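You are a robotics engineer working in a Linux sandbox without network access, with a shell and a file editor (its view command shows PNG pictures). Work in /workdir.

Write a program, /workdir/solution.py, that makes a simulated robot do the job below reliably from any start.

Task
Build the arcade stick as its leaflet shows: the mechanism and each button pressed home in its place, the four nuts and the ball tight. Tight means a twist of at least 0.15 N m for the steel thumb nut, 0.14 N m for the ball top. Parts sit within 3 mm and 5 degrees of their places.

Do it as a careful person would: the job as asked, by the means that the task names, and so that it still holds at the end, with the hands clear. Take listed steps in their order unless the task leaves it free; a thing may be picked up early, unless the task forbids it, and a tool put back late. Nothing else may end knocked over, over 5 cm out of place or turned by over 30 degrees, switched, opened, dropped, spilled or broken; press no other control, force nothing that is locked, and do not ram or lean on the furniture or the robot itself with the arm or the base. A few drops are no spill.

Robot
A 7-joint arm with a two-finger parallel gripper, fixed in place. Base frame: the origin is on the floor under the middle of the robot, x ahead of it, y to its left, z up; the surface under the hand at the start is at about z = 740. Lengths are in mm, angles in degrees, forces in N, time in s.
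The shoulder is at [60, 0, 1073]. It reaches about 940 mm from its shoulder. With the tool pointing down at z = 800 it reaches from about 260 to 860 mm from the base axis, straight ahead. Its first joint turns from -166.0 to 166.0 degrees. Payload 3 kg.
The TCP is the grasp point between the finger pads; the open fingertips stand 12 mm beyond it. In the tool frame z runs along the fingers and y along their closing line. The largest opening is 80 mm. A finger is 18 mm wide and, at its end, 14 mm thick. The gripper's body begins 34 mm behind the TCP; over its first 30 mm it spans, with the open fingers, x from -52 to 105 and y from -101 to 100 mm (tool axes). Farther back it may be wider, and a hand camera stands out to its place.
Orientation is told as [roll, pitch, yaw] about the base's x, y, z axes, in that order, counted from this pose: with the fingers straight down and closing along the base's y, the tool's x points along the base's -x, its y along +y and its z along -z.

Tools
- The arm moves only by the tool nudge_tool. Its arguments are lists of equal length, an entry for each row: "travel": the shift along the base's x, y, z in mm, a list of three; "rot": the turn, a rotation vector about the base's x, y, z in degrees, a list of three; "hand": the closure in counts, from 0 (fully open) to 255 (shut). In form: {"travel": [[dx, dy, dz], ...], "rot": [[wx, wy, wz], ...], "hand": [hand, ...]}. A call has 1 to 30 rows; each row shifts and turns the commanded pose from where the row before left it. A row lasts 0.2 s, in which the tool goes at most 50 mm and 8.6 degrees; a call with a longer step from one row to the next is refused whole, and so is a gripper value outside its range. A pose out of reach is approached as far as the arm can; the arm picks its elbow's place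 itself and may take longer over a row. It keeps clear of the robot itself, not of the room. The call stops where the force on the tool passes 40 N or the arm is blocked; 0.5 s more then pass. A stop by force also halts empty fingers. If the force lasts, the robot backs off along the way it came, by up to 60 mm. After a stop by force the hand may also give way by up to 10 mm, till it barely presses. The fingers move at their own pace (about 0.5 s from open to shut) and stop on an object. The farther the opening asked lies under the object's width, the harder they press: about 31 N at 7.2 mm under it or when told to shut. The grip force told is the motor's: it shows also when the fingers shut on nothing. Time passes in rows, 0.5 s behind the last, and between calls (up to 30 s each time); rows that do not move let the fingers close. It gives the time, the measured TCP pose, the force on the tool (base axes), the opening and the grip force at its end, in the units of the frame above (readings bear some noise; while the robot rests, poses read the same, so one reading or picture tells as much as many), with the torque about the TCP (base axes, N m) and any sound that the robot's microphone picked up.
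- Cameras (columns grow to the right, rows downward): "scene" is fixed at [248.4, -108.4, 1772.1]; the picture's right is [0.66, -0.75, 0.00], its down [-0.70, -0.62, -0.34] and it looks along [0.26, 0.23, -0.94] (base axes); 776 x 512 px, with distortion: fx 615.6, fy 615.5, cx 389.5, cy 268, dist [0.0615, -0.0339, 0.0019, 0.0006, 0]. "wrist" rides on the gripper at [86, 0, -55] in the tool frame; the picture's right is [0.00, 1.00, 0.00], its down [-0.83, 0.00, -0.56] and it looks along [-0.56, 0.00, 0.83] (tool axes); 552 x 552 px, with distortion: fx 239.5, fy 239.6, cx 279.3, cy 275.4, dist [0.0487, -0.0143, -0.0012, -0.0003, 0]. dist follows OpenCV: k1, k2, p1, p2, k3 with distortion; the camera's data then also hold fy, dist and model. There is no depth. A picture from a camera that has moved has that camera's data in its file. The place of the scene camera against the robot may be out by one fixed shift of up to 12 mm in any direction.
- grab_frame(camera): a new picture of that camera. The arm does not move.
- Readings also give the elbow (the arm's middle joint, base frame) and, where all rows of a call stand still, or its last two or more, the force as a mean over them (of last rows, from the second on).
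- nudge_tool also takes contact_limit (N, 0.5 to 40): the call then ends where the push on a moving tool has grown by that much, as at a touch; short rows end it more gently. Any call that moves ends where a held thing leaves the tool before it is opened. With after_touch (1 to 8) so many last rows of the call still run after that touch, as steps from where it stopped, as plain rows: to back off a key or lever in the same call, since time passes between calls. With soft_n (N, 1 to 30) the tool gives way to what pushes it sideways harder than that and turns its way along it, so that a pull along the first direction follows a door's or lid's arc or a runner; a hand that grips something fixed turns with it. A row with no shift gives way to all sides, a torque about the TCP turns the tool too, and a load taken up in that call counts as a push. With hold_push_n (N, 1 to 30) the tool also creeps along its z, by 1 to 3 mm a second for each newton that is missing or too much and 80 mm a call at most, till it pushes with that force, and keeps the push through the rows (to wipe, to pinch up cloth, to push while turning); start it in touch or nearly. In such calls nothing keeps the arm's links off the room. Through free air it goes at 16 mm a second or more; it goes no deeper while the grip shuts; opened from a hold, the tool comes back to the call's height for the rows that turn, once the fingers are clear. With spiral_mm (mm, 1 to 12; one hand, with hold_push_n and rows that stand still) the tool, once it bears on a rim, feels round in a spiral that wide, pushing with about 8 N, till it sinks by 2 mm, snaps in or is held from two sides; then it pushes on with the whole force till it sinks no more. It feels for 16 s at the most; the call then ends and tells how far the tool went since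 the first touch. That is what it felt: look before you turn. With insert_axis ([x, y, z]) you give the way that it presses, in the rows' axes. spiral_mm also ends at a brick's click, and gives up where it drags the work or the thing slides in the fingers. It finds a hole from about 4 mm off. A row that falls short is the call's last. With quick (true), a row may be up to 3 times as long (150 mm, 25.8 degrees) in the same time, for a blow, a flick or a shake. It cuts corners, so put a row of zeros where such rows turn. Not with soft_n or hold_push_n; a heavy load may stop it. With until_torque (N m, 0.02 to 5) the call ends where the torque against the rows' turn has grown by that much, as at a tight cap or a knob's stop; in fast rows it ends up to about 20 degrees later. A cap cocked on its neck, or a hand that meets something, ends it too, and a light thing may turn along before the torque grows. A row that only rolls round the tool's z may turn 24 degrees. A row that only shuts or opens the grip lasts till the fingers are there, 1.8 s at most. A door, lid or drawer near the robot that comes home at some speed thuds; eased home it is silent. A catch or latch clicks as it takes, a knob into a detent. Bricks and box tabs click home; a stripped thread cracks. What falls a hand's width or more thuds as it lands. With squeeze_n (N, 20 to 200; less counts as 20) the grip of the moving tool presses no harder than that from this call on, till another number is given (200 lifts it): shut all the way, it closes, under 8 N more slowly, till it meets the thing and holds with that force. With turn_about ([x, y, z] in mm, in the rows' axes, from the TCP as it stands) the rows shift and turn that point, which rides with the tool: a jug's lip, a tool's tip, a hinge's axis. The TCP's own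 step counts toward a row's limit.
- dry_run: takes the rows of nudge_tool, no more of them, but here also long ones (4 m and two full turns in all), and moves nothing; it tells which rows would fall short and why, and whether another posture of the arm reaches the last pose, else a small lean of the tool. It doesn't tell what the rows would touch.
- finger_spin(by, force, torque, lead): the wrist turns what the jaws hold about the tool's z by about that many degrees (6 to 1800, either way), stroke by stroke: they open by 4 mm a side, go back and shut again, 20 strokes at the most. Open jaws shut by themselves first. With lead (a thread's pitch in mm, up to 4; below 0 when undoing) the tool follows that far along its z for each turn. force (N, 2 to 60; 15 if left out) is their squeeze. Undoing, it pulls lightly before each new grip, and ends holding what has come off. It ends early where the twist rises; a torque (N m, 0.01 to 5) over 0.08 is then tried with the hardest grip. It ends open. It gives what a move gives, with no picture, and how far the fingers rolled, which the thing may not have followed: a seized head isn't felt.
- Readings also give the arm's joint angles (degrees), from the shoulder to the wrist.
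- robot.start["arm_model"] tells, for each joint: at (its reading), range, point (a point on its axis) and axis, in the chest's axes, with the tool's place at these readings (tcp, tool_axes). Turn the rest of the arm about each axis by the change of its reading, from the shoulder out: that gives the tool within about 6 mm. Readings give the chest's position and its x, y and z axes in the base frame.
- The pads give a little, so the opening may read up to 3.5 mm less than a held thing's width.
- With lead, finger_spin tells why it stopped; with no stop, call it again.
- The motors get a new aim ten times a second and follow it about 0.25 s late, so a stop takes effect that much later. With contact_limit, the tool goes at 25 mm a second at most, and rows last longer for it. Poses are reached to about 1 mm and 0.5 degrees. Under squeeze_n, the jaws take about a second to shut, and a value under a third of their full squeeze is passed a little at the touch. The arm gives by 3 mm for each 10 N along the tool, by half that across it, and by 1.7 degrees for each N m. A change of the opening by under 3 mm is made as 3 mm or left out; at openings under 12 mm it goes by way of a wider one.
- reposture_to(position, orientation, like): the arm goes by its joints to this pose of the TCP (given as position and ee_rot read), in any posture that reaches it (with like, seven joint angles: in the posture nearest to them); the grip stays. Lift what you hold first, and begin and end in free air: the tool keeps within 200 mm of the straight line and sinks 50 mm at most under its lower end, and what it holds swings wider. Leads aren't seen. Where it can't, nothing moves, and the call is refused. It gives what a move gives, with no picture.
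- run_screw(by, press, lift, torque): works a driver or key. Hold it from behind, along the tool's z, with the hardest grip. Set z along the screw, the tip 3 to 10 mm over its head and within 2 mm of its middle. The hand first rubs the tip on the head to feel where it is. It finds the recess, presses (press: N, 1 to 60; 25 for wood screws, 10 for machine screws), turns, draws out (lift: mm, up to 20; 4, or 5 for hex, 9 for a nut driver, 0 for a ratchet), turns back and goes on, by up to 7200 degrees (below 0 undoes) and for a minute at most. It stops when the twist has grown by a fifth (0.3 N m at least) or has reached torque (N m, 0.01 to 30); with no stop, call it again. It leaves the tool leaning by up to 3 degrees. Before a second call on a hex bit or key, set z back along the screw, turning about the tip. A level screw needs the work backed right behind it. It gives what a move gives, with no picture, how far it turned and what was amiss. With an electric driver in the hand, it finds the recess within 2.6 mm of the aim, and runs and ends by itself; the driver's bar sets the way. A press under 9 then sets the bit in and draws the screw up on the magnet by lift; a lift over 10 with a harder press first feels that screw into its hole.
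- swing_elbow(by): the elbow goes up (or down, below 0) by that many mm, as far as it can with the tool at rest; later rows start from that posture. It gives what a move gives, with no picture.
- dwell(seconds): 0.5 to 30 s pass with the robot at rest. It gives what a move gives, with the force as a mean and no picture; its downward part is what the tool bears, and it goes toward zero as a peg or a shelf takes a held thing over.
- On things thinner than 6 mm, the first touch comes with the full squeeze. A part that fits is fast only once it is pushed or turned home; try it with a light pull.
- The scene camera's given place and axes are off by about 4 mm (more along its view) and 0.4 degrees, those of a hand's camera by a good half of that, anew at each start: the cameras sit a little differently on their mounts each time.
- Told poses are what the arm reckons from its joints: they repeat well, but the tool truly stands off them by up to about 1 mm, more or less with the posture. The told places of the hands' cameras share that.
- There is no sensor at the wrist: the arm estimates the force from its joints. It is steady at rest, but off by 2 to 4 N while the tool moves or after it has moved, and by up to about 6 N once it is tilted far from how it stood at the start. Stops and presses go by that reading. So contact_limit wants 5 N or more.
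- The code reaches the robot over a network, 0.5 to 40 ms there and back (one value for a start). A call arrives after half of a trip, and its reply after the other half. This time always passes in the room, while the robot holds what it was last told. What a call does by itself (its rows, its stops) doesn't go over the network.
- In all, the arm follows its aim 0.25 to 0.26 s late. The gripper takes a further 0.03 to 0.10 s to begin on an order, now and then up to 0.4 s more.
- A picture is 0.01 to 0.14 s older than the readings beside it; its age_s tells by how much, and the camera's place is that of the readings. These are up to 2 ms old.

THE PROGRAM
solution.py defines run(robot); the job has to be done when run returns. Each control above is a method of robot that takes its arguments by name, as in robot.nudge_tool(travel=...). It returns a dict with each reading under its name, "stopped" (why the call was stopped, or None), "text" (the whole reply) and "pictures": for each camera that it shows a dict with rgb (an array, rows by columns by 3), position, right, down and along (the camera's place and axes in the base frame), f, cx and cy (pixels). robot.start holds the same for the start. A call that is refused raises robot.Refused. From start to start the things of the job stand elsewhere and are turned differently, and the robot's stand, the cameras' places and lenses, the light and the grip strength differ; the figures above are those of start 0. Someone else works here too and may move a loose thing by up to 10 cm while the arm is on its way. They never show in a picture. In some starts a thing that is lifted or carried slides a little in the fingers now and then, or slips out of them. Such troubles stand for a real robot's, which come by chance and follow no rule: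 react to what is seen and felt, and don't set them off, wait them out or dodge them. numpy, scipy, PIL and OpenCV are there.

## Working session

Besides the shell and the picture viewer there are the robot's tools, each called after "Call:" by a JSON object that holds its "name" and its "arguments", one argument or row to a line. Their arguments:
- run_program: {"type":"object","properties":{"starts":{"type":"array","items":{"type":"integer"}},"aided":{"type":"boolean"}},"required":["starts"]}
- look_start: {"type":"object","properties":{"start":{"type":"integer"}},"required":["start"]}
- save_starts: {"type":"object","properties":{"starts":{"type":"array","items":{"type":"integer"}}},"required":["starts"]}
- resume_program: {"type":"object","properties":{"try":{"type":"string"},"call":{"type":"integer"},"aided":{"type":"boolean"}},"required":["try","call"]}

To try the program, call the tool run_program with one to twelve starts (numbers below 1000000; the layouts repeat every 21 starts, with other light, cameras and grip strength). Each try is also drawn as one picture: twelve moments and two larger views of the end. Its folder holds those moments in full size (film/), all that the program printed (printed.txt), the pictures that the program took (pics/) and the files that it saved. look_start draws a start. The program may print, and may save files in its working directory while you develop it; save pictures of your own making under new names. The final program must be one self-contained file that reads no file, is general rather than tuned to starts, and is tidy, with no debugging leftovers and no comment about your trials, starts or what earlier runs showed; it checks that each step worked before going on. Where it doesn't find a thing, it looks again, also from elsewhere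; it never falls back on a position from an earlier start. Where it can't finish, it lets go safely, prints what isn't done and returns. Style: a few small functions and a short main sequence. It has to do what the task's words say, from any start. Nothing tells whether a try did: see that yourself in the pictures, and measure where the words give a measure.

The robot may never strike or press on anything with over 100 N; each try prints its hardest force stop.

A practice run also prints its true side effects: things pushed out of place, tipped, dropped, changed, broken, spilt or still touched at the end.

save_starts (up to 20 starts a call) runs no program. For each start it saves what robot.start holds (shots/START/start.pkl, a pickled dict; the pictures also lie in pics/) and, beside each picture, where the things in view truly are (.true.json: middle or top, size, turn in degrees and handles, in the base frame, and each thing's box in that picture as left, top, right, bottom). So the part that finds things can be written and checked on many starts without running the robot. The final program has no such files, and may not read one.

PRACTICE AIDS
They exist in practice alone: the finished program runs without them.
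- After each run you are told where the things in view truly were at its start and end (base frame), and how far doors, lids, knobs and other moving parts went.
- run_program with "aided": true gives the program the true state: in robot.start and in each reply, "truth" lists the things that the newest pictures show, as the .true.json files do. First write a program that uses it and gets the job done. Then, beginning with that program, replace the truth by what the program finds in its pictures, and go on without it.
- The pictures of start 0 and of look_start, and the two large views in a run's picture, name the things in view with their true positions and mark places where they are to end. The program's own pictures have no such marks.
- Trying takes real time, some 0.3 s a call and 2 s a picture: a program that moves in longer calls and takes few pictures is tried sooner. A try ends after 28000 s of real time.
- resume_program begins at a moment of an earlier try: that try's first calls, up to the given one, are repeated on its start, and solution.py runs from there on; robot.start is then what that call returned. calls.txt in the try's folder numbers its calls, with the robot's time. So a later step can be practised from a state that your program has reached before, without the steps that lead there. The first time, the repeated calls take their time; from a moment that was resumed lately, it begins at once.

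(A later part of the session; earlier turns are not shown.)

```bash
cd /workdir; ls; ls dev; ls runs | tail -20; wc -l solution.py dev/solution_050.py; cat dev/ballx4.py
```

```text
__pycache__
dev
log.txt
pics
runs
shots
solution.py
start0
ballx.py
ballx2.py
ballx3.py
ballx4.py
base.py
build.sh
data.py
drop.py
ed.py
exp.py
final.py
geo.py
head.txt
mont.py
plain.py
rec.py
regnut.py
see.py
slid.py
solution_049.py
solution_050.py
solution_v8.py
src
src_v1
src_v10
src_v2
src_v3
src_v4
src_v5
src_v6
src_v7
src_v8
src_v9
state.py
survey.py
t.py
truth.py
tune.py
why.sh
049_start73
049_start75
049_start76
049_start77
049_start80
049_start87
049_start89
049_start90
050_start100
050_start102
050_start103
050_start104
050_start64
050_start84
050_start85
050_start88
050_start92
050_start95
050_start96
050_start99
  1853 solution.py
  1742 dev/solution_050.py
  3595 total


import time, traceback
class Ear(Recorder):
    sounds = ''
    def __getattr__(self, name):
        call = Recorder.__getattr__(self, name)
        def run(**k):
            r = call(**k); self.sounds += ''.join(w[0].upper() for w in re.findall(r'snap|pop', ''.join(re.findall(r'heard:.*', r.get('text', ''))))); return r
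        return run
def run(robot):
    robot = Ear(robot); b = robot.bench = Bench(robot); a = b.arm; t0 = time.time()
    rng = np.random.default_rng(int(abs(sum(robot.start['position'])) * 10) + 5); step = STEPS[17]
    def mark(c): robot.sounds += c
    def out(*x): s, robot.sounds = robot.sounds, ''; log('X', *x, '[' + s + ']', a.clip, round(time.time() - t0))
    def still(n=2): a.rows(np.zeros((n, 3)), np.zeros((n, 3)))
    def state():
        b.look(); return [(t['name'][:4], t['centre'][2], t['tilt']) for t in robot.truth or [] if t['name'][:4] in ('joys', 'ball', 'shaf')]
    def stroke(V, n, sign, point, squeeze=20):
        pose = pose_at(point, a.easy_yaw(point) + sign * 140); way = pose[5] - a.pose[5]; m = int(np.ceil(abs(way) / 23))
        if abs(way) > 10: a.rows(np.zeros((m, 3)), [way / m * UP] * m)
        a.settle(pose, 0.3); F0 = np.array(a.reply['contact_force']); p0 = a.pose; mark('b')
        a.open(35.3); mark('t'); a.shut(squeeze); mark('g'); y = a.pose[5]; p1 = a.pose
        if V == 'pre': a.shift(-3 * UP, step=1.5); mark('d')
        opt = dict(h20=dict(hold_push_n=20, soft_n=1), h10=dict(hold_push_n=10, soft_n=2)).get(V, {})
        a.rows(np.zeros((n, 3)) if opt else [-sign * 0.78 / n * UP] * n, [-sign * 280 / n * UP] * n, **opt); mark('r')
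        F = np.round((np.array(a.reply['contact_force']) - F0) @ a.frame); M = a.reply['moment'][2]; rolled = y - a.pose[5]; p2 = a.pose; stop = a.reply['stopped']
        if V != 'plain': a.shift((6 if V == 'h20' else 3) * UP); mark('u')
        a.open(47, squeeze_n=200); mark('o'); twist = M - a.reply['moment'][2]
        out('stroke', V, n, sign, round(rolled), 'T %.2f' % twist, F, (p1 - p0)[:2], (p2 - p0)[:5], (stop or '')[:40])
        return twist
    def by_sleeve():
        blocks = GROUND + [k for k in FIXTURES] + PANEL.blocks(PANEL_SEAT) + [post(x, y, 10, 78) for x, y in STUDS]; options = []
        for yaw, pitch in product(range(120, 290, 5), (58, 62, 66, 70)):
            pose = pose_at([*STICK, 82], yaw, pitch); pose[:3] -= 8 * tool_axes(pose)[:, 2]
            room = gaps(tool_place(pose).at(HAND), blocks).min()
            if room > 2.5 and b.reaches(pose) and b.reaches(raised(pose, 70)): options.append((min(room, 7) + 0.4 * pitch, room, pose))
        if not options: return out('no sleeve grip')
        _, room, pose = max(options, key=lambda o: o[0]); pose = a.unwound(pose)
        a.shift(40 * UP); a.open(52); b.placed = [Thing(BALL, step.seat)]
        b.travel(b.free_above(pose, 10)); close_in(b, pose); a.open(16); w = a.shut(); mark('g'); out('sleeve held', pose, round(room, 1), w); b.look()
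        F0 = np.array(a.reply['contact_force'])
        for k in range(6):
            a.shift(-(4 if k == 0 else 1.5) * UP, step=1.0); still(); out('sleeve push', a.pose[:3] - pose[:3], np.round((np.array(a.reply['contact_force']) - F0) @ a.frame))
            if a.clip == 'snap' or a.reply['contact_force'][2] - F0[2] > 30: break
        a.shift((2 + 1.5 * k) * UP, step=2.0); a.open(52); mark('o'); a.shift(70 * UP, step=8.0); out('sleeve done', state())
    try:
        glimpse_kit(b); measure_kit(b); take_stock(b)
        for k in (0, 2, 15, 16):
            build_in(b, STEPS[k])
            if k == 2: b.wanted = [SLEEVE, WASHER, BALL]
        out('ready')
        if a.clip == 'pop': press_home(b, STEPS[0])
        follow_case(b, *step.mark); fetch(b, BALL); put_in(b, step); out('put')
        point = get_round(b, step, 3); t1 = time.time(); turned = 0
        while time.time() - t1 < 480 and a.clip != 'pop':
            for k in range(7):
                V, n = rng.choice(['plain', 'pre', 'h20', 'h10']), int(rng.choice([12, 28]))
                twist = stroke(V, n, 1, point + max(0, 4 - turned / 360) * UP); turned += 280
                if a.clip == 'pop' or turned > 1400 and twist > 0.19: break
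            turned = 1425
            if time.time() - t1 > 450: break
            for k in range(4):
                if a.clip == 'pop': break
                V, n = rng.choice(['plain', 'pre', 'h20', 'h10']), int(rng.choice([12, 28]))
                stroke(V, n, -1, point + max(0, 4 - turned / 360) * UP, 20 if k else 25); turned -= 280
        out('strokes over', state())
        for k in range(8):
            if a.clip == 'pop': break
            a.settle(pose_at(point, a.pose[5])); a.shut(); a.shift([2.5, 0, 5]); still(); a.shift([-2.5, 0, -4]); a.open(47, squeeze_n=200); still(); out('forced')
        if a.clip == 'pop':
            out('popped', state()); by_sleeve()
    except Exception as e:
        log('FAILED', traceback.format_exc()); print('FAILED', e)
```

Call:
{"name": "run_program", "arguments": {
  "starts": [0,1,2,7,9,10,12,13,14,17,4,5],
  "aided": true
}}

```text
start 0: the program ran to its end; ended at 500 s after 318 calls; force stops 0; side effects: none; picture: runs/051_start0/film.png
truly, at the start (base frame, mm): encoder board middle [445.0, 505.0, 769.0], turned -90.0 degrees; control panel middle [617.0, 468.0, 777.0], turned -90.0 degrees; shaft sleeve middle [378.0, 1.0, 760.0], turned 4.0 degrees; dust washer middle [470.0, -100.0, 764.0], turned -90.0 degrees; joystick mechanism middle [452.0, 335.0, 775.0], turned -67.0 degrees; ball top middle [471.0, -247.0, 767.0], turned -75.0 degrees; steel thumb nut middle [461.0, 246.0, 756.0], turned -177.0 degrees; steel thumb nut middle [463.0, 186.0, 756.0], turned 15.0 degrees; steel thumb nut middle [467.0, 115.0, 756.0], turned -125.0 degrees; steel thumb nut middle [450.0, 62.0, 756.0], turned -146.0 degrees; arcade button middle [517.0, -187.0, 768.0], turned -49.0 degrees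; arcade button middle [693.0, -57.0, 768.0], turned 8.0 degrees; arcade button middle [643.0, -218.0, 770.0], turned -90.0 degrees; arcade button middle [577.0, -90.0, 770.0], turned -90.0 degrees; arcade button middle [643.0, -90.0, 770.0], turned -90.0 degrees; arcade button middle [394.0, -201.0, 768.0], turned -140.0 degrees
truly, at the end (base frame, mm): control panel middle [585.0, 170.0, 805.0], turned -90.0 degrees; shaft sleeve middle [581.0, 241.0, 816.0], turned 19.0 degrees; dust washer middle [582.0, 240.0, 808.0], turned -60.0 degrees; ball top middle [582.0, 240.0, 855.0], turned -10.0 degrees; steel thumb nut middle [461.0, 246.0, 756.0], turned -177.0 degrees; steel thumb nut middle [463.0, 186.0, 756.0], turned 15.0 degrees; steel thumb nut middle [467.0, 115.0, 756.0], turned -125.0 degrees; steel thumb nut middle [450.0, 62.0, 756.0], turned -146.0 degrees; arcade button middle [517.0, -187.0, 768.0], turned -49.0 degrees; arcade button middle [693.0, -57.0, 768.0], turned 8.0 degrees; arcade button middle [643.0, -218.0, 770.0], turned -90.0 degrees; arcade button middle [577.0, -90.0, 770.0], turned -90.0 degrees; arcade button middle [643.0, -90.0, 770.0], turned -90.0 degrees; arcade button middle [394.0, -201.0, 768.0], turned -140.0 degrees; start button middle [643.0, -154.0, 770.0], turned -90.0 degrees; start button middle [577.0, -218.0, 770.0], turned -90.0 degrees

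start 1: the program ran to its end; ended at 500 s after 297 calls; force stops 2, the hardest at 40 N; side effects: as button5 is still touched; as ball is still touched; picture: runs/051_start1/film.png
truly, at the start (base frame, mm): encoder board middle [-7.0, 707.0, 769.0], turned -45.0 degrees; control panel middle [141.0, 803.0, 777.0], turned -45.0 degrees; shaft sleeve middle [427.0, 361.0, 771.0], turned -174.0 degrees; dust washer middle [438.0, 297.0, 764.0], turned -45.0 degrees; joystick mechanism middle [76.0, 601.0, 775.0], turned 44.0 degrees; ball top middle [385.0, 275.0, 767.0], turned -48.0 degrees; steel thumb nut middle [197.0, 536.0, 756.0], turned 90.0 degrees; steel thumb nut middle [206.0, 486.0, 756.0], turned -45.0 degrees; steel thumb nut middle [266.0, 471.0, 756.0], turned 24.0 degrees; steel thumb nut middle [286.0, 407.0, 756.0], turned -45.0 degrees; arcade button middle [552.0, 334.0, 770.0], turned -45.0 degrees; arcade button middle [631.0, 458.0, 768.0], turned -102.0 degrees; arcade button middle [644.0, 336.0, 770.0], turned -45.0 degrees; arcade button middle [507.0, 380.0, 770.0], turned -45.0 degrees; arcade button middle [554.0, 426.0, 770.0], turned -45.0 degrees; arcade button middle [257.0, 360.0, 768.0], turned 53.0 degrees
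truly, at the end (base frame, mm): control panel middle [329.0, 570.0, 805.0], turned -45.0 degrees; shaft sleeve middle [277.0, 616.0, 815.0], turned -146.0 degrees; dust washer middle [277.0, 617.0, 808.0], turned 0.0 degrees; joystick mechanism middle [277.0, 616.0, 801.0], turned 135.0 degrees; ball top middle [311.0, 357.0, 792.0], turned 141.0 degrees; steel thumb nut middle [266.0, 471.0, 756.0], turned 24.0 degrees; steel thumb nut middle [286.0, 407.0, 756.0], turned -45.0 degrees; arcade button middle [552.0, 334.0, 770.0], turned -45.0 degrees; arcade button middle [631.0, 458.0, 768.0], turned -102.0 degrees; arcade button middle [644.0, 336.0, 770.0], turned -45.0 degrees; arcade button middle [507.0, 380.0, 770.0], turned -45.0 degrees; arcade button middle [554.0, 426.0, 770.0], turned -45.0 degrees; arcade button middle [256.0, 360.0, 768.0], turned 53.0 degrees; start button middle [599.0, 381.0, 770.0], turned -45.0 degrees; start button middle [541.0, 273.0, 763.0], turned -92.0 degrees; arcade stick kit board middle [308.0, 548.0, 757.0], turned -45.0 degrees
FAILED a move was stopped: stopped in row 10: the force on the tool passed its limit at 40 N (the readings are from after the stop); the commanded pose is now the measured one

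start 2: the program ran to its end; ended at 614 s after 392 calls; force stops 0; side effects: none; picture: runs/051_start2/film.png
truly, at the start (base frame, mm): encoder board middle [495.0, 555.0, 769.0], turned -90.0 degrees; control panel middle [667.0, 518.0, 777.0], turned -90.0 degrees; shaft sleeve middle [463.0, 285.0, 771.0], turned 90.0 degrees; dust washer middle [520.0, -50.0, 764.0], turned -90.0 degrees; joystick mechanism middle [477.0, 350.0, 775.0], turned -60.0 degrees; ball top middle [755.0, -187.0, 767.0], turned 24.0 degrees; steel thumb nut middle [506.0, 282.0, 756.0], turned 177.0 degrees; steel thumb nut middle [490.0, 248.0, 756.0], turned -90.0 degrees; steel thumb nut middle [490.0, 192.0, 756.0], turned -90.0 degrees; steel thumb nut middle [522.0, 121.0, 756.0], turned -83.0 degrees; arcade button middle [627.0, -104.0, 770.0], turned -90.0 degrees; arcade button middle [764.0, 8.0, 768.0], turned 135.0 degrees; arcade button middle [693.0, -168.0, 770.0], turned -90.0 degrees; arcade button middle [591.0, -32.0, 768.0], turned 66.0 degrees; arcade button middle [693.0, -40.0, 770.0], turned -90.0 degrees; arcade button middle [442.0, 184.0, 768.0], turned -103.0 degrees
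truly, at the end (base frame, mm): encoder board middle [495.0, 555.0, 769.0], turned -90.0 degrees; control panel middle [634.0, 219.0, 805.0], turned -90.0 degrees; dust washer middle [630.0, 290.0, 808.0], turned 0.0 degrees; ball top middle [630.0, 290.0, 854.0], turned -14.0 degrees; steel thumb nut middle [506.0, 282.0, 756.0], turned 177.0 degrees; steel thumb nut middle [490.0, 248.0, 756.0], turned -90.0 degrees; steel thumb nut middle [490.0, 192.0, 756.0], turned -90.0 degrees; steel thumb nut middle [522.0, 121.0, 756.0], turned -83.0 degrees; arcade button middle [627.0, -104.0, 770.0], turned -90.0 degrees; arcade button middle [764.0, 8.0, 768.0], turned 134.0 degrees; arcade button middle [693.0, -168.0, 770.0], turned -90.0 degrees; arcade button middle [591.0, -32.0, 768.0], turned 65.0 degrees; arcade button middle [693.0, -40.0, 770.0], turned -90.0 degrees; arcade button middle [442.0, 184.0, 768.0], turned -103.0 degrees; start button middle [693.0, -104.0, 770.0], turned -90.0 degrees; start button middle [572.0, -134.0, 763.0], turned -128.0 degrees

start 7: the program ran to its end; ended at 554 s after 333 calls; force stops 0; side effects: none; picture: runs/051_start7/film.png
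truly, at the start (base frame, mm): encoder board middle [64.0, 636.0, 769.0], turned -45.0 degrees; control panel middle [211.0, 732.0, 777.0], turned -45.0 degrees; shaft sleeve middle [475.0, 204.0, 771.0], turned 58.0 degrees; dust washer middle [509.0, 226.0, 764.0], turned -45.0 degrees; joystick mechanism middle [165.0, 501.0, 775.0], turned 120.0 degrees; ball top middle [725.0, 207.0, 767.0], turned -50.0 degrees; steel thumb nut middle [244.0, 483.0, 756.0], turned -131.0 degrees; steel thumb nut middle [277.0, 416.0, 756.0], turned -45.0 degrees; steel thumb nut middle [317.0, 376.0, 756.0], turned -45.0 degrees; steel thumb nut middle [371.0, 366.0, 756.0], turned 43.0 degrees; arcade button middle [589.0, 220.0, 768.0], turned 19.0 degrees; arcade button middle [586.0, 449.0, 768.0], turned -43.0 degrees; arcade button middle [715.0, 265.0, 770.0], turned -45.0 degrees; arcade button middle [578.0, 309.0, 770.0], turned -45.0 degrees; arcade button middle [624.0, 356.0, 770.0], turned -45.0 degrees; arcade button middle [589.0, 98.0, 768.0], turned 109.0 degrees
truly, at the end (base frame, mm): encoder board middle [64.0, 636.0, 769.0], turned -45.0 degrees; control panel middle [400.0, 498.0, 805.0], turned -45.0 degrees; dust washer middle [347.0, 546.0, 808.0], turned -15.0 degrees; ball top middle [347.0, 545.0, 853.0], turned -66.0 degrees; steel thumb nut middle [244.0, 483.0, 756.0], turned -131.0 degrees; steel thumb nut middle [277.0, 416.0, 756.0], turned -45.0 degrees; steel thumb nut middle [317.0, 376.0, 756.0], turned -45.0 degrees; steel thumb nut middle [371.0, 366.0, 756.0], turned 43.0 degrees; arcade button middle [589.0, 220.0, 768.0], turned 19.0 degrees; arcade button middle [586.0, 449.0, 768.0], turned -43.0 degrees; arcade button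 middle [715.0, 265.0, 770.0], turned -45.0 degrees; arcade button middle [578.0, 309.0, 770.0], turned -45.0 degrees; arcade button middle [624.0, 356.0, 770.0], turned -45.0 degrees; arcade button middle [589.0, 98.0, 768.0], turned 109.0 degrees; start button middle [670.0, 310.0, 770.0], turned -45.0 degrees; start button middle [668.0, 219.0, 770.0], turned -45.0 degrees

start 9: the program ran to its end; ended at 748 s after 478 calls; force stops 0; side effects: none; picture: runs/051_start9/film.png
truly, at the start (base frame, mm): encoder board middle [28.0, 672.0, 769.0], turned -45.0 degrees; control panel middle [176.0, 767.0, 777.0], turned -45.0 degrees; shaft sleeve middle [594.0, 180.0, 771.0], turned 63.0 degrees; dust washer middle [474.0, 262.0, 764.0], turned -45.0 degrees; joystick mechanism middle [132.0, 612.0, 775.0], turned 40.0 degrees; ball top middle [484.0, 190.0, 767.0], turned 126.0 degrees; steel thumb nut middle [202.0, 532.0, 756.0], turned 35.0 degrees; steel thumb nut middle [274.0, 443.0, 756.0], turned -52.0 degrees; steel thumb nut middle [349.0, 363.0, 756.0], turned -49.0 degrees; steel thumb nut middle [332.0, 404.0, 756.0], turned 84.0 degrees; arcade button middle [588.0, 299.0, 770.0], turned -45.0 degrees; arcade button middle [395.0, 679.0, 768.0], turned 40.0 degrees; arcade button middle [680.0, 301.0, 770.0], turned -45.0 degrees; arcade button middle [537.0, 273.0, 768.0], turned -66.0 degrees; arcade button middle [589.0, 391.0, 770.0], turned -45.0 degrees; arcade button middle [477.0, 351.0, 768.0], turned 169.0 degrees
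truly, at the end (base frame, mm): encoder board middle [28.0, 672.0, 769.0], turned -45.0 degrees; control panel middle [365.0, 534.0, 805.0], turned -45.0 degrees; dust washer middle [312.0, 581.0, 808.0], turned 7.0 degrees; ball top middle [312.0, 581.0, 853.0], turned 171.0 degrees; steel thumb nut middle [202.0, 532.0, 756.0], turned 35.0 degrees; steel thumb nut middle [275.0, 443.0, 756.0], turned -52.0 degrees; steel thumb nut middle [349.0, 364.0, 756.0], turned -49.0 degrees; steel thumb nut middle [332.0, 405.0, 756.0], turned 84.0 degrees; arcade button middle [588.0, 299.0, 770.0], turned -45.0 degrees; arcade button middle [395.0, 679.0, 768.0], turned 40.0 degrees; arcade button middle [680.0, 301.0, 770.0], turned -45.0 degrees; arcade button middle [538.0, 273.0, 768.0], turned -66.0 degrees; arcade button middle [589.0, 391.0, 770.0], turned -45.0 degrees; arcade button middle [477.0, 352.0, 768.0], turned 169.0 degrees; start button middle [634.0, 346.0, 770.0], turned -45.0 degrees; start button middle [633.0, 254.0, 770.0], turned -45.0 degrees

start 10: the program ran to its end; ended at 880 s after 580 calls; force stops 0; side effects: none; picture: runs/051_start10/film.png
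truly, at the start (base frame, mm): encoder board middle [545.0, 455.0, 769.0], turned -90.0 degrees; control panel middle [717.0, 418.0, 777.0], turned -90.0 degrees; shaft sleeve middle [602.0, -229.0, 771.0], turned -117.0 degrees; dust washer middle [570.0, -150.0, 764.0], turned -90.0 degrees; joystick mechanism middle [504.0, 346.0, 775.0], turned 106.0 degrees; ball top middle [516.0, -302.0, 767.0], turned 147.0 degrees; steel thumb nut middle [540.0, 204.0, 756.0], turned -90.0 degrees; steel thumb nut middle [538.0, 134.0, 756.0], turned -177.0 degrees; steel thumb nut middle [572.0, 96.0, 756.0], turned 124.0 degrees; steel thumb nut middle [549.0, 44.0, 756.0], turned 178.0 degrees; arcade button middle [677.0, -204.0, 770.0], turned -90.0 degrees; arcade button middle [808.0, -109.0, 768.0], turned 49.0 degrees; arcade button middle [743.0, -268.0, 770.0], turned -90.0 degrees; arcade button middle [677.0, -140.0, 770.0], turned -90.0 degrees; arcade button middle [743.0, -140.0, 770.0], turned -90.0 degrees; arcade button middle [624.0, -80.0, 768.0], turned 105.0 degrees
truly, at the end (base frame, mm): encoder board middle [545.0, 455.0, 769.0], turned -90.0 degrees; control panel middle [681.0, 118.0, 805.0], turned -88.0 degrees; dust washer middle [675.0, 188.0, 808.0], turned -10.0 degrees; ball top middle [675.0, 188.0, 858.0], turned -129.0 degrees; steel thumb nut middle [540.0, 204.0, 756.0], turned -90.0 degrees; steel thumb nut middle [538.0, 134.0, 756.0], turned -177.0 degrees; steel thumb nut middle [572.0, 96.0, 756.0], turned 124.0 degrees; steel thumb nut middle [549.0, 44.0, 756.0], turned 178.0 degrees; arcade button middle [677.0, -204.0, 770.0], turned -90.0 degrees; arcade button middle [808.0, -109.0, 768.0], turned 49.0 degrees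; arcade button middle [743.0, -268.0, 770.0], turned -90.0 degrees; arcade button middle [677.0, -140.0, 770.0], turned -90.0 degrees; arcade button middle [743.0, -140.0, 770.0], turned -90.0 degrees; arcade button middle [624.0, -80.0, 768.0], turned 105.0 degrees; start button middle [628.0, -168.0, 763.0], turned 43.0 degrees; start button middle [677.0, -268.0, 770.0], turned -90.0 degrees

start 12: the program ran to its end; ended at 473 s after 278 calls; force stops 0; side effects: none; picture: runs/051_start12/film.png
truly, at the start (base frame, mm): encoder board middle [64.0, 636.0, 769.0], turned -45.0 degrees; control panel middle [211.0, 732.0, 777.0], turned -45.0 degrees; shaft sleeve middle [206.0, 419.0, 771.0], turned 168.0 degrees; dust washer middle [509.0, 226.0, 764.0], turned -45.0 degrees; joystick mechanism middle [156.0, 475.0, 775.0], turned -60.0 degrees; ball top middle [528.0, 96.0, 767.0], turned 9.0 degrees; steel thumb nut middle [238.0, 455.0, 756.0], turned -45.0 degrees; steel thumb nut middle [308.0, 426.0, 756.0], turned 35.0 degrees; steel thumb nut middle [317.0, 376.0, 756.0], turned -45.0 degrees; steel thumb nut middle [398.0, 334.0, 756.0], turned 93.0 degrees; arcade button middle [623.0, 264.0, 770.0], turned -45.0 degrees; arcade button middle [639.0, 405.0, 768.0], turned 141.0 degrees; arcade button middle [715.0, 265.0, 770.0], turned -45.0 degrees; arcade button middle [578.0, 309.0, 770.0], turned -45.0 degrees; arcade button middle [548.0, 261.0, 768.0], turned -27.0 degrees; arcade button middle [783.0, 304.0, 768.0], turned -100.0 degrees
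truly, at the end (base frame, mm): encoder board middle [64.0, 636.0, 769.0], turned -45.0 degrees; control panel middle [400.0, 497.0, 805.0], turned -45.0 degrees; ball top middle [347.0, 544.0, 857.0], turned 134.0 degrees; steel thumb nut middle [238.0, 455.0, 756.0], turned -45.0 degrees; steel thumb nut middle [308.0, 426.0, 756.0], turned 35.0 degrees; steel thumb nut middle [317.0, 376.0, 756.0], turned -45.0 degrees; steel thumb nut middle [398.0, 335.0, 756.0], turned 93.0 degrees; arcade button middle [623.0, 264.0, 770.0], turned -45.0 degrees; arcade button middle [639.0, 405.0, 768.0], turned 141.0 degrees; arcade button middle [715.0, 265.0, 770.0], turned -45.0 degrees; arcade button middle [578.0, 309.0, 770.0], turned -45.0 degrees; arcade button middle [548.0, 261.0, 768.0], turned -27.0 degrees; arcade button middle [784.0, 304.0, 768.0], turned -100.0 degrees; start button middle [670.0, 310.0, 770.0], turned -45.0 degrees; start button middle [646.0, 181.0, 763.0], turned -16.0 degrees; plywood housing middle [399.0, 498.0, 782.0], turned -45.0 degrees

start 13: the program ran to its end; ended at 463 s after 289 calls; force stops 0; side effects: none; picture: runs/051_start13/film.png
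truly, at the start (base frame, mm): encoder board middle [445.0, 505.0, 769.0], turned -90.0 degrees; control panel middle [617.0, 468.0, 777.0], turned -90.0 degrees; shaft sleeve middle [398.0, 230.0, 771.0], turned 138.0 degrees; dust washer middle [470.0, -100.0, 764.0], turned -90.0 degrees; joystick mechanism middle [401.0, 345.0, 775.0], turned -112.0 degrees; ball top middle [415.0, -206.0, 767.0], turned 106.0 degrees; steel thumb nut middle [440.0, 254.0, 756.0], turned -90.0 degrees; steel thumb nut middle [440.0, 217.0, 756.0], turned 124.0 degrees; steel thumb nut middle [463.0, 160.0, 756.0], turned 4.0 degrees; steel thumb nut middle [440.0, 86.0, 756.0], turned -90.0 degrees; arcade button middle [525.0, -189.0, 768.0], turned 177.0 degrees; arcade button middle [715.0, 21.0, 768.0], turned -43.0 degrees; arcade button middle [643.0, -218.0, 770.0], turned -90.0 degrees; arcade button middle [577.0, -90.0, 770.0], turned -90.0 degrees; arcade button middle [643.0, -90.0, 770.0], turned -90.0 degrees; arcade button middle [394.0, -126.0, 768.0], turned -22.0 degrees
truly, at the end (base frame, mm): encoder board middle [445.0, 505.0, 769.0], turned -90.0 degrees; control panel middle [585.0, 170.0, 805.0], turned -90.0 degrees; shaft sleeve middle [581.0, 241.0, 815.0], turned 123.0 degrees; dust washer middle [581.0, 241.0, 808.0], turned -60.0 degrees; ball top middle [581.0, 240.0, 856.0], turned -49.0 degrees; steel thumb nut middle [440.0, 254.0, 756.0], turned -90.0 degrees; steel thumb nut middle [440.0, 217.0, 756.0], turned 124.0 degrees; steel thumb nut middle [463.0, 160.0, 756.0], turned 4.0 degrees; steel thumb nut middle [440.0, 86.0, 756.0], turned -90.0 degrees; arcade button middle [525.0, -189.0, 768.0], turned 177.0 degrees; arcade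 button middle [715.0, 21.0, 768.0], turned -43.0 degrees; arcade button middle [643.0, -218.0, 770.0], turned -90.0 degrees; arcade button middle [577.0, -90.0, 770.0], turned -90.0 degrees; arcade button middle [643.0, -90.0, 770.0], turned -90.0 degrees; arcade button middle [394.0, -126.0, 768.0], turned -22.0 degrees; start button middle [643.0, -154.0, 770.0], turned -90.0 degrees

start 14: the program ran to its end; ended at 892 s after 592 calls; force stops 0; side effects: none; picture: runs/051_start14/film.png
truly, at the start (base frame, mm): encoder board middle [64.0, 707.0, 769.0], turned -45.0 degrees; control panel middle [211.0, 803.0, 777.0], turned -45.0 degrees; shaft sleeve middle [695.0, 226.0, 760.0], turned -141.0 degrees; dust washer middle [509.0, 297.0, 764.0], turned -45.0 degrees; joystick mechanism middle [183.0, 570.0, 775.0], turned -111.0 degrees; ball top middle [527.0, 183.0, 767.0], turned -20.0 degrees; steel thumb nut middle [238.0, 526.0, 756.0], turned -45.0 degrees; steel thumb nut middle [301.0, 508.0, 756.0], turned 74.0 degrees; steel thumb nut middle [333.0, 473.0, 756.0], turned 46.0 degrees; steel thumb nut middle [377.0, 415.0, 756.0], turned 46.0 degrees; arcade button middle [623.0, 334.0, 770.0], turned -45.0 degrees; arcade button middle [594.0, 552.0, 768.0], turned -89.0 degrees; arcade button middle [588.0, 289.0, 768.0], turned -122.0 degrees; arcade button middle [578.0, 380.0, 770.0], turned -45.0 degrees; arcade button middle [624.0, 426.0, 770.0], turned -45.0 degrees; arcade button middle [375.0, 332.0, 768.0], turned -1.0 degrees
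truly, at the end (base frame, mm): encoder board middle [64.0, 708.0, 769.0], turned -45.0 degrees; control panel middle [399.0, 570.0, 805.0], turned -45.0 degrees; shaft sleeve middle [346.0, 615.0, 815.0], turned -97.0 degrees; dust washer middle [347.0, 615.0, 808.0], turned -16.0 degrees; ball top middle [346.0, 615.0, 853.0], turned 16.0 degrees; steel thumb nut middle [238.0, 526.0, 756.0], turned -45.0 degrees; steel thumb nut middle [302.0, 508.0, 756.0], turned 74.0 degrees; steel thumb nut middle [333.0, 473.0, 756.0], turned 46.0 degrees; steel thumb nut middle [377.0, 415.0, 756.0], turned 46.0 degrees; arcade button middle [623.0, 335.0, 770.0], turned -45.0 degrees; arcade button middle [594.0, 552.0, 768.0], turned -89.0 degrees; arcade button middle [588.0, 290.0, 768.0], turned -122.0 degrees; arcade button middle [578.0, 380.0, 770.0], turned -45.0 degrees; arcade button middle [625.0, 427.0, 770.0], turned -45.0 degrees; arcade button middle [375.0, 333.0, 768.0], turned -1.0 degrees; start button middle [670.0, 381.0, 770.0], turned -45.0 degrees

start 17: the program ran to its end; ended at 431 s after 260 calls; force stops 0; side effects: none; picture: runs/051_start17/film.png
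truly, at the start (base frame, mm): encoder board middle [99.0, 672.0, 769.0], turned -45.0 degrees; control panel middle [247.0, 767.0, 777.0], turned -45.0 degrees; shaft sleeve middle [453.0, 235.0, 771.0], turned -40.0 degrees; dust washer middle [544.0, 262.0, 764.0], turned -45.0 degrees; joystick mechanism middle [207.0, 533.0, 775.0], turned -59.0 degrees; ball top middle [431.0, 273.0, 767.0], turned -59.0 degrees; steel thumb nut middle [273.0, 491.0, 756.0], turned -45.0 degrees; steel thumb nut middle [368.0, 448.0, 756.0], turned -42.0 degrees; steel thumb nut middle [379.0, 390.0, 756.0], turned 143.0 degrees; steel thumb nut middle [432.0, 374.0, 756.0], turned -180.0 degrees; arcade button middle [605.0, 282.0, 768.0], turned -51.0 degrees; arcade button middle [485.0, 672.0, 768.0], turned -62.0 degrees; arcade button middle [750.0, 301.0, 770.0], turned -45.0 degrees; arcade button middle [645.0, 239.0, 768.0], turned 145.0 degrees; arcade button middle [660.0, 391.0, 770.0], turned -45.0 degrees; arcade button middle [761.0, 145.0, 757.0], turned -150.0 degrees
truly, at the end (base frame, mm): encoder board middle [99.0, 672.0, 769.0], turned -45.0 degrees; control panel middle [435.0, 534.0, 805.0], turned -45.0 degrees; ball top middle [383.0, 581.0, 857.0], turned -30.0 degrees; steel thumb nut middle [273.0, 491.0, 756.0], turned -45.0 degrees; steel thumb nut middle [379.0, 390.0, 756.0], turned 143.0 degrees; steel thumb nut middle [432.0, 374.0, 756.0], turned -180.0 degrees; arcade button middle [605.0, 282.0, 768.0], turned -51.0 degrees; arcade button middle [485.0, 672.0, 768.0], turned -62.0 degrees; arcade button middle [750.0, 301.0, 770.0], turned -45.0 degrees; arcade button middle [645.0, 239.0, 768.0], turned 145.0 degrees; arcade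 button middle [660.0, 391.0, 770.0], turned -45.0 degrees; arcade button middle [761.0, 145.0, 757.0], turned -150.0 degrees; start button middle [705.0, 346.0, 770.0], turned -45.0 degrees; start button middle [704.0, 254.0, 770.0], turned -45.0 degrees; plywood housing middle [435.0, 534.0, 782.0], turned -45.0 degrees; arcade stick kit board middle [414.0, 513.0, 757.0], turned -45.0 degrees

start 4: the program ran to its end; ended at 560 s after 342 calls; force stops 0; side effects: none; picture: runs/051_start4/film.png
truly, at the start (base frame, mm): encoder board middle [134.0, 707.0, 769.0], turned -45.0 degrees; control panel middle [282.0, 803.0, 777.0], turned -45.0 degrees; shaft sleeve middle [651.0, 156.0, 771.0], turned 19.0 degrees; dust washer middle [580.0, 297.0, 764.0], turned -45.0 degrees; joystick mechanism middle [166.0, 592.0, 775.0], turned -136.0 degrees; ball top middle [677.0, 245.0, 767.0], turned 26.0 degrees; steel thumb nut middle [325.0, 556.0, 756.0], turned -165.0 degrees; steel thumb nut middle [348.0, 486.0, 756.0], turned -45.0 degrees; steel thumb nut middle [380.0, 461.0, 756.0], turned 51.0 degrees; steel thumb nut middle [436.0, 423.0, 756.0], turned -123.0 degrees; arcade button middle [694.0, 334.0, 770.0], turned -45.0 degrees; arcade button middle [781.0, 442.0, 768.0], turned -148.0 degrees; arcade button middle [786.0, 336.0, 770.0], turned -45.0 degrees; arcade button middle [648.0, 380.0, 770.0], turned -45.0 degrees; arcade button middle [695.0, 426.0, 770.0], turned -45.0 degrees; arcade button middle [779.0, 165.0, 757.0], turned -146.0 degrees
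truly, at the end (base frame, mm): encoder board middle [134.0, 707.0, 769.0], turned -45.0 degrees; control panel middle [469.0, 568.0, 805.0], turned -45.0 degrees; dust washer middle [416.0, 615.0, 808.0], turned 30.0 degrees; ball top middle [416.0, 615.0, 853.0], turned 80.0 degrees; steel thumb nut middle [325.0, 556.0, 756.0], turned -165.0 degrees; steel thumb nut middle [348.0, 487.0, 756.0], turned -45.0 degrees; steel thumb nut middle [380.0, 461.0, 756.0], turned 51.0 degrees; steel thumb nut middle [436.0, 423.0, 756.0], turned -123.0 degrees; arcade button middle [694.0, 335.0, 770.0], turned -45.0 degrees; arcade button middle [781.0, 442.0, 768.0], turned -148.0 degrees; arcade button middle [786.0, 336.0, 770.0], turned -45.0 degrees; arcade button middle [648.0, 380.0, 770.0], turned -45.0 degrees; arcade button middle [695.0, 426.0, 770.0], turned -45.0 degrees; arcade button middle [779.0, 165.0, 757.0], turned -146.0 degrees; start button middle [740.0, 381.0, 770.0], turned -45.0 degrees; start button middle [610.0, 341.0, 763.0], turned 67.0 degrees

start 5: the program ran to its end; ended at 650 s after 412 calls; force stops 0; side effects: none; picture: runs/051_start5/film.png
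truly, at the start (base frame, mm): encoder board middle [64.0, 636.0, 769.0], turned -45.0 degrees; control panel middle [211.0, 732.0, 777.0], turned -45.0 degrees; shaft sleeve middle [720.0, 177.0, 760.0], turned 62.0 degrees; dust washer middle [509.0, 226.0, 764.0], turned -45.0 degrees; joystick mechanism middle [159.0, 527.0, 775.0], turned -142.0 degrees; ball top middle [600.0, 83.0, 767.0], turned -82.0 degrees; steel thumb nut middle [238.0, 455.0, 756.0], turned -45.0 degrees; steel thumb nut middle [277.0, 416.0, 756.0], turned -45.0 degrees; steel thumb nut middle [317.0, 376.0, 756.0], turned -45.0 degrees; steel thumb nut middle [356.0, 337.0, 756.0], turned -45.0 degrees; arcade button middle [580.0, 233.0, 766.0], turned 119.0 degrees; arcade button middle [443.0, 629.0, 768.0], turned 143.0 degrees; arcade button middle [715.0, 265.0, 770.0], turned -45.0 degrees; arcade button middle [578.0, 309.0, 770.0], turned -45.0 degrees; arcade button middle [624.0, 356.0, 770.0], turned -45.0 degrees; arcade button middle [451.0, 313.0, 768.0], turned -169.0 degrees
truly, at the end (base frame, mm): encoder board middle [64.0, 637.0, 769.0], turned -45.0 degrees; control panel middle [399.0, 499.0, 805.0], turned -45.0 degrees; dust washer middle [347.0, 546.0, 808.0], turned 45.0 degrees; ball top middle [346.0, 545.0, 853.0], turned -37.0 degrees; steel thumb nut middle [238.0, 456.0, 756.0], turned -45.0 degrees; steel thumb nut middle [277.0, 416.0, 756.0], turned -45.0 degrees; steel thumb nut middle [317.0, 376.0, 756.0], turned -45.0 degrees; steel thumb nut middle [356.0, 337.0, 756.0], turned -45.0 degrees; arcade button middle [580.0, 233.0, 766.0], turned 119.0 degrees; arcade button middle [443.0, 629.0, 768.0], turned 143.0 degrees; arcade button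 middle [715.0, 265.0, 770.0], turned -45.0 degrees; arcade button middle [578.0, 309.0, 770.0], turned -45.0 degrees; arcade button middle [624.0, 356.0, 770.0], turned -45.0 degrees; arcade button middle [451.0, 313.0, 768.0], turned -169.0 degrees; start button middle [670.0, 311.0, 770.0], turned -45.0 degrees; start button middle [643.0, 178.0, 763.0], turned -65.0 degrees
```

```bash
cd /workdir; cp dev/solution_050.py solution.py; for s in 0 1 2 7 9 10 12 13 14 17 4 5; do echo "== $s"; grep -a '^X\| X ' runs/051_start$s/log.txt | grep -av 'stroke [ph]' | cut -c1-220; done
```

```text
== 0
X ready [S] snap 366
X put [] snap 403
X strokes over [('shaf', 816.0, 0), ('joys', 802.0, 0), ('ball', 855.0, 0)] [] pop 503
X popped [('shaf', 816.0, 0), ('joys', 802.0, 0), ('ball', 855.0, 0)] [] pop 504
X sleeve held [-77.   -3.4  85.8   0.   62.  175. ] 6.1 12.0 [g] pop 512
X sleeve push [-0.9  0.3 -1.1] [ 0. -1.  7.] [] pop 519
X sleeve push [-1.2  0.5 -1.6] [ 0. -1. 11.] [] pop 525
X sleeve push [-1.1  0.6 -2.1] [ 0. -2. 12.] [] pop 532
X sleeve push [-1.6  0.9 -2.9] [ 0. -3. 16.] [] pop 540
X sleeve push [-1.5  0.9 -3.4] [ 1. -3. 19.] [] pop 546
X sleeve push [-1.5  0.9 -3.4] [ 0. -2. 22.] [] pop 551
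X sleeve done [('shaf', 816.0, 0), ('joys', 802.0, 0), ('ball', 855.0, 0)] [o] pop 563
== 1
X ready [SP] pop 387
== 2
X ready [SPS] snap 403
X put [] snap 442
X strokes over [('shaf', 816.0, 0), ('joys', 802.0, 0), ('ball', 855.0, 0)] [] pop 668
X popped [('shaf', 816.0, 0), ('joys', 802.0, 0), ('ball', 855.0, 0)] [] pop 669
X sleeve held [-77.   -3.4  85.8   0.   62.  175. ] 6.1 12.4 [g] pop 685
X sleeve push [-0.1  0.2 -0.7] [ 1. -1.  6.] [] pop 691
X sleeve push [-0.1  0.2 -0.8] [-0. -1. 10.] [] pop 695
X sleeve push [-0.2  0.1 -0.9] [ 0. -2. 15.] [] pop 700
X sleeve push [-0.3  0.2 -1. ] [ 0. -2. 17.] [] pop 705
X sleeve push [-0.6  0.3 -1.9] [ 1. -3. 21.] [S] snap 709
X sleeve done [('shaf', 815.0, 0), ('joys', 801.0, 0), ('ball', 854.0, 0)] [o] snap 717
== 7
X ready [S] snap 421
X put [] snap 458
X strokes over [('shaf', 816.0, 1), ('joys', 802.0, 1), ('ball', 855.0, 1)] [] pop 561
X popped [('shaf', 816.0, 1), ('joys', 802.0, 1), ('ball', 855.0, 1)] [] pop 562
X sleeve held [-77.   -3.4  85.8   0.   62.  175. ] 6.1 12.5 [g] pop 569
X sleeve push [-0.5  0.6 -0.2] [ 1. -1. 10.] [] pop 575
X sleeve push [-0.7  1.  -0.4] [ 1. -1. 14.] [] pop 580
X sleeve push [-0.6  1.2 -0.5] [ 0. -3. 17.] [] pop 585
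X sleeve push [-0.5  0.5 -1.5] [ 2. -3. 20.] [S] snap 589
X sleeve done [('shaf', 815.0, 0), ('joys', 801.0, 0), ('ball', 853.0, 0)] [o] snap 594
== 9
X ready [S] snap 367
X put [PS] snap 403
X strokes over [('shaf', 816.0, 0), ('joys', 802.0, 0), ('ball', 855.0, 0)] [] pop 802
X popped [('shaf', 816.0, 0), ('joys', 802.0, 0), ('ball', 855.0, 0)] [] pop 802
X sleeve held [-77.   -3.4  85.8   0.   62.  175. ] 6.1 12.1 [g] pop 814
X sleeve push [ 0.2 -0.1 -0.5] [ 1. -1.  8.] [] pop 820
X sleeve push [ 0.1  0.3 -0.6] [ 1. -2. 12.] [] pop 823
X sleeve push [ 0.2  0.3 -0.6] [ 1. -2. 14.] [] pop 827
X sleeve push [-0.   0.3 -0.8] [ 1. -2. 18.] [] pop 831
X sleeve push [ 0.1  0.  -1.7] [ 2. -5. 20.] [S] snap 835
X sleeve done [('shaf', 815.0, 0), ('joys', 801.0, 0), ('ball', 853.0, 0)] [o] snap 844
== 10
X ready [S] snap 374
X put [] snap 414
X strokes over [('shaf', 815.0, 0), ('joys', 801.0, 0), ('ball', 856.0, 0)] [] snap 906
X forced [] snap 914
X forced [] snap 923
X forced [] snap 931
X forced [] snap 940
X forced [] snap 950
X forced [] snap 960
X forced [P] pop 969
X popped [('shaf', 816.0, 0), ('joys', 802.0, 0), ('ball', 858.0, 0)] [] pop 970
X sleeve held [-77.   -3.4  85.8   0.   62.  175. ] 6.1 12.4 [g] pop 977
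X sleeve push [-0.2 -1.9 -0.9] [ 0. -5.  8.] [] pop 982
X sleeve push [-0.2 -2.2 -1.4] [ 0. -6.  9.] [] pop 986
X sleeve push [-0.4 -2.3 -1.7] [ 1. -7. 11.] [] pop 990
X sleeve push [-0.4 -2.2 -1.7] [  1. -10.  15.] [] pop 993
X sleeve push [-0.4 -2.2 -1.9] [  2. -12.  19.] [] pop 997
X sleeve push [-0.5 -2.4 -2. ] [  2. -10.  21.] [] pop 1001
X sleeve done [('shaf', 816.0, 0), ('joys', 802.0, 0), ('ball', 858.0, 0)] [o] pop 1008
== 12
X ready [S] snap 415
X put [] snap 455
X strokes over [('shaf', 816.0, 0), ('joys', 802.0, 0), ('ball', 858.0, 0)] [] pop 472
X popped [('shaf', 816.0, 0), ('joys', 802.0, 0), ('ball', 858.0, 0)] [] pop 472
X sleeve held [-77.   -3.4  85.8   0.   62.  175. ] 6.1 12.2 [g] pop 487
X sleeve push [-0.   0.2 -0.2] [ 0. -0. 10.] [] pop 495
X sleeve push [-0.2  0.3 -0.2] [ 0. -1. 14.] [] pop 501
X sleeve push [-0.2  0.5 -0.3] [ 0. -1. 16.] [] pop 506
X sleeve push [-0.8 -0.  -1.4] [ 1. -5. 19.] [S] snap 511
X sleeve done [('shaf', 815.0, 0), ('joys', 801.0, 0), ('ball', 857.0, 0)] [o] snap 520
== 13
X ready [S] snap 369
X put [] snap 408
X strokes over [('shaf', 816.0, 0), ('joys', 802.0, 0), ('ball', 857.0, 0)] [] pop 455
X popped [('shaf', 816.0, 0), ('joys', 802.0, 0), ('ball', 857.0, 0)] [] pop 456
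X sleeve held [-77.   -3.4  85.8   0.   62.  175. ] 6.1 12.3 [g] pop 469
X sleeve push [ 0.1 -0.  -0.2] [ 1. -2. 10.] [] pop 477
X sleeve push [ 0.1  0.1 -0.3] [ 1. -2. 12.] [] pop 482
X sleeve push [ 0.   0.7 -0.2] [ 1. -3. 17.] [] pop 488
X sleeve push [ 0.2  0.7 -1.6] [ 2. -4. 18.] [] pop 495
X sleeve push [ 0.1  0.7 -1.5] [ 2. -5. 24.] [S] snap 501
X sleeve done [('shaf', 815.0, 0), ('joys', 801.0, 0), ('ball', 856.0, 0)] [o] snap 510
== 14
X ready [SPS] snap 435
X put [] snap 498
X strokes over [('shaf', 815.0, 0), ('joys', 801.0, 0), ('ball', 853.0, 0)] [] snap 957
X forced [] snap 965
X forced [] snap 974
X forced [] snap 983
X forced [] snap 993
X forced [] snap 1001
X forced [] snap 1009
X forced [] snap 1018
X forced [] snap 1025
== 17
X ready [S] snap 402
X put [P] pop 441
X strokes over [('shaf', 816.0, 0), ('joys', 802.0, 0), ('ball', 859.0, 0)] [] pop 443
X popped [('shaf', 816.0, 0), ('joys', 802.0, 0), ('ball', 859.0, 0)] [] pop 444
X sleeve held [-77.   -3.4  85.8   0.   62.  175. ] 6.1 12.2 [g] pop 450
X sleeve push [-0.1  0.6 -0.1] [ 1. -2.  9.] [] pop 456
X sleeve push [-0.1  0.5 -0.1] [ 0. -1. 10.] [] pop 459
X sleeve push [-0.2  0.5  0.1] [ 1. -2. 15.] [] pop 463
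X sleeve push [-0.3  0.6  0. ] [ 1. -2. 17.] [] pop 467
X sleeve push [-0.6  0.1 -1.2] [ 2. -6. 20.] [S] snap 470
X sleeve done [('shaf', 815.0, 0), ('joys', 801.0, 0), ('ball', 857.0, 0)] [o] snap 478
== 4
X ready [SPS] snap 436
X put [] snap 476
X strokes over [('shaf', 816.0, 0), ('joys', 802.0, 0), ('ball', 855.0, 0)] [] pop 600
X popped [('shaf', 816.0, 0), ('joys', 802.0, 0), ('ball', 855.0, 0)] [] pop 601
X sleeve held [-77.1  -4.   85.8   0.   62.  180. ] 6.1 12.1 [g] pop 608
X sleeve push [-0.3  0.  -0.6] [ 0. -1.  8.] [] pop 614
X sleeve push [-0.3  0.6 -0.6] [ 0. -1. 10.] [] pop 619
X sleeve push [-0.5  0.9 -0.6] [ 1. -3. 14.] [] pop 625
X sleeve push [-0.6  0.7 -0.7] [ 1. -2. 15.] [] pop 629
X sleeve push [-0.2  0.2 -1.9] [ 2. -6. 18.] [S] snap 633
X sleeve done [('shaf', 815.0, 0), ('joys', 801.0, 0), ('ball', 853.0, 0)] [o] snap 639
== 5
X ready [S] snap 400
X put [] snap 439
X strokes over [('shaf', 816.0, 0), ('joys', 802.0, 0), ('ball', 855.0, 0)] [] pop 699
X popped [('shaf', 816.0, 0), ('joys', 802.0, 0), ('ball', 855.0, 0)] [] pop 700
X sleeve held [-77.   -3.4  85.8   0.   62.  175. ] 6.1 12.0 [g] pop 706
X sleeve push [-0.2  0.3 -0.1] [ 0. -1.  8.] [] pop 711
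X sleeve push [-0.3  0.4 -0.1] [ 1. -1. 12.] [] pop 715
X sleeve push [-0.6  0.7 -0.3] [ 1. -2. 14.] [] pop 720
X sleeve push [-0.6  0.7 -0.3] [-0. -1. 16.] [] pop 724
X sleeve push [-0.1  0.3 -1.1] [ 2. -5. 20.] [S] snap 727
X sleeve done [('shaf', 815.0, 0), ('joys', 801.0, 0), ('ball', 853.0, 0)] [o] snap 732
```

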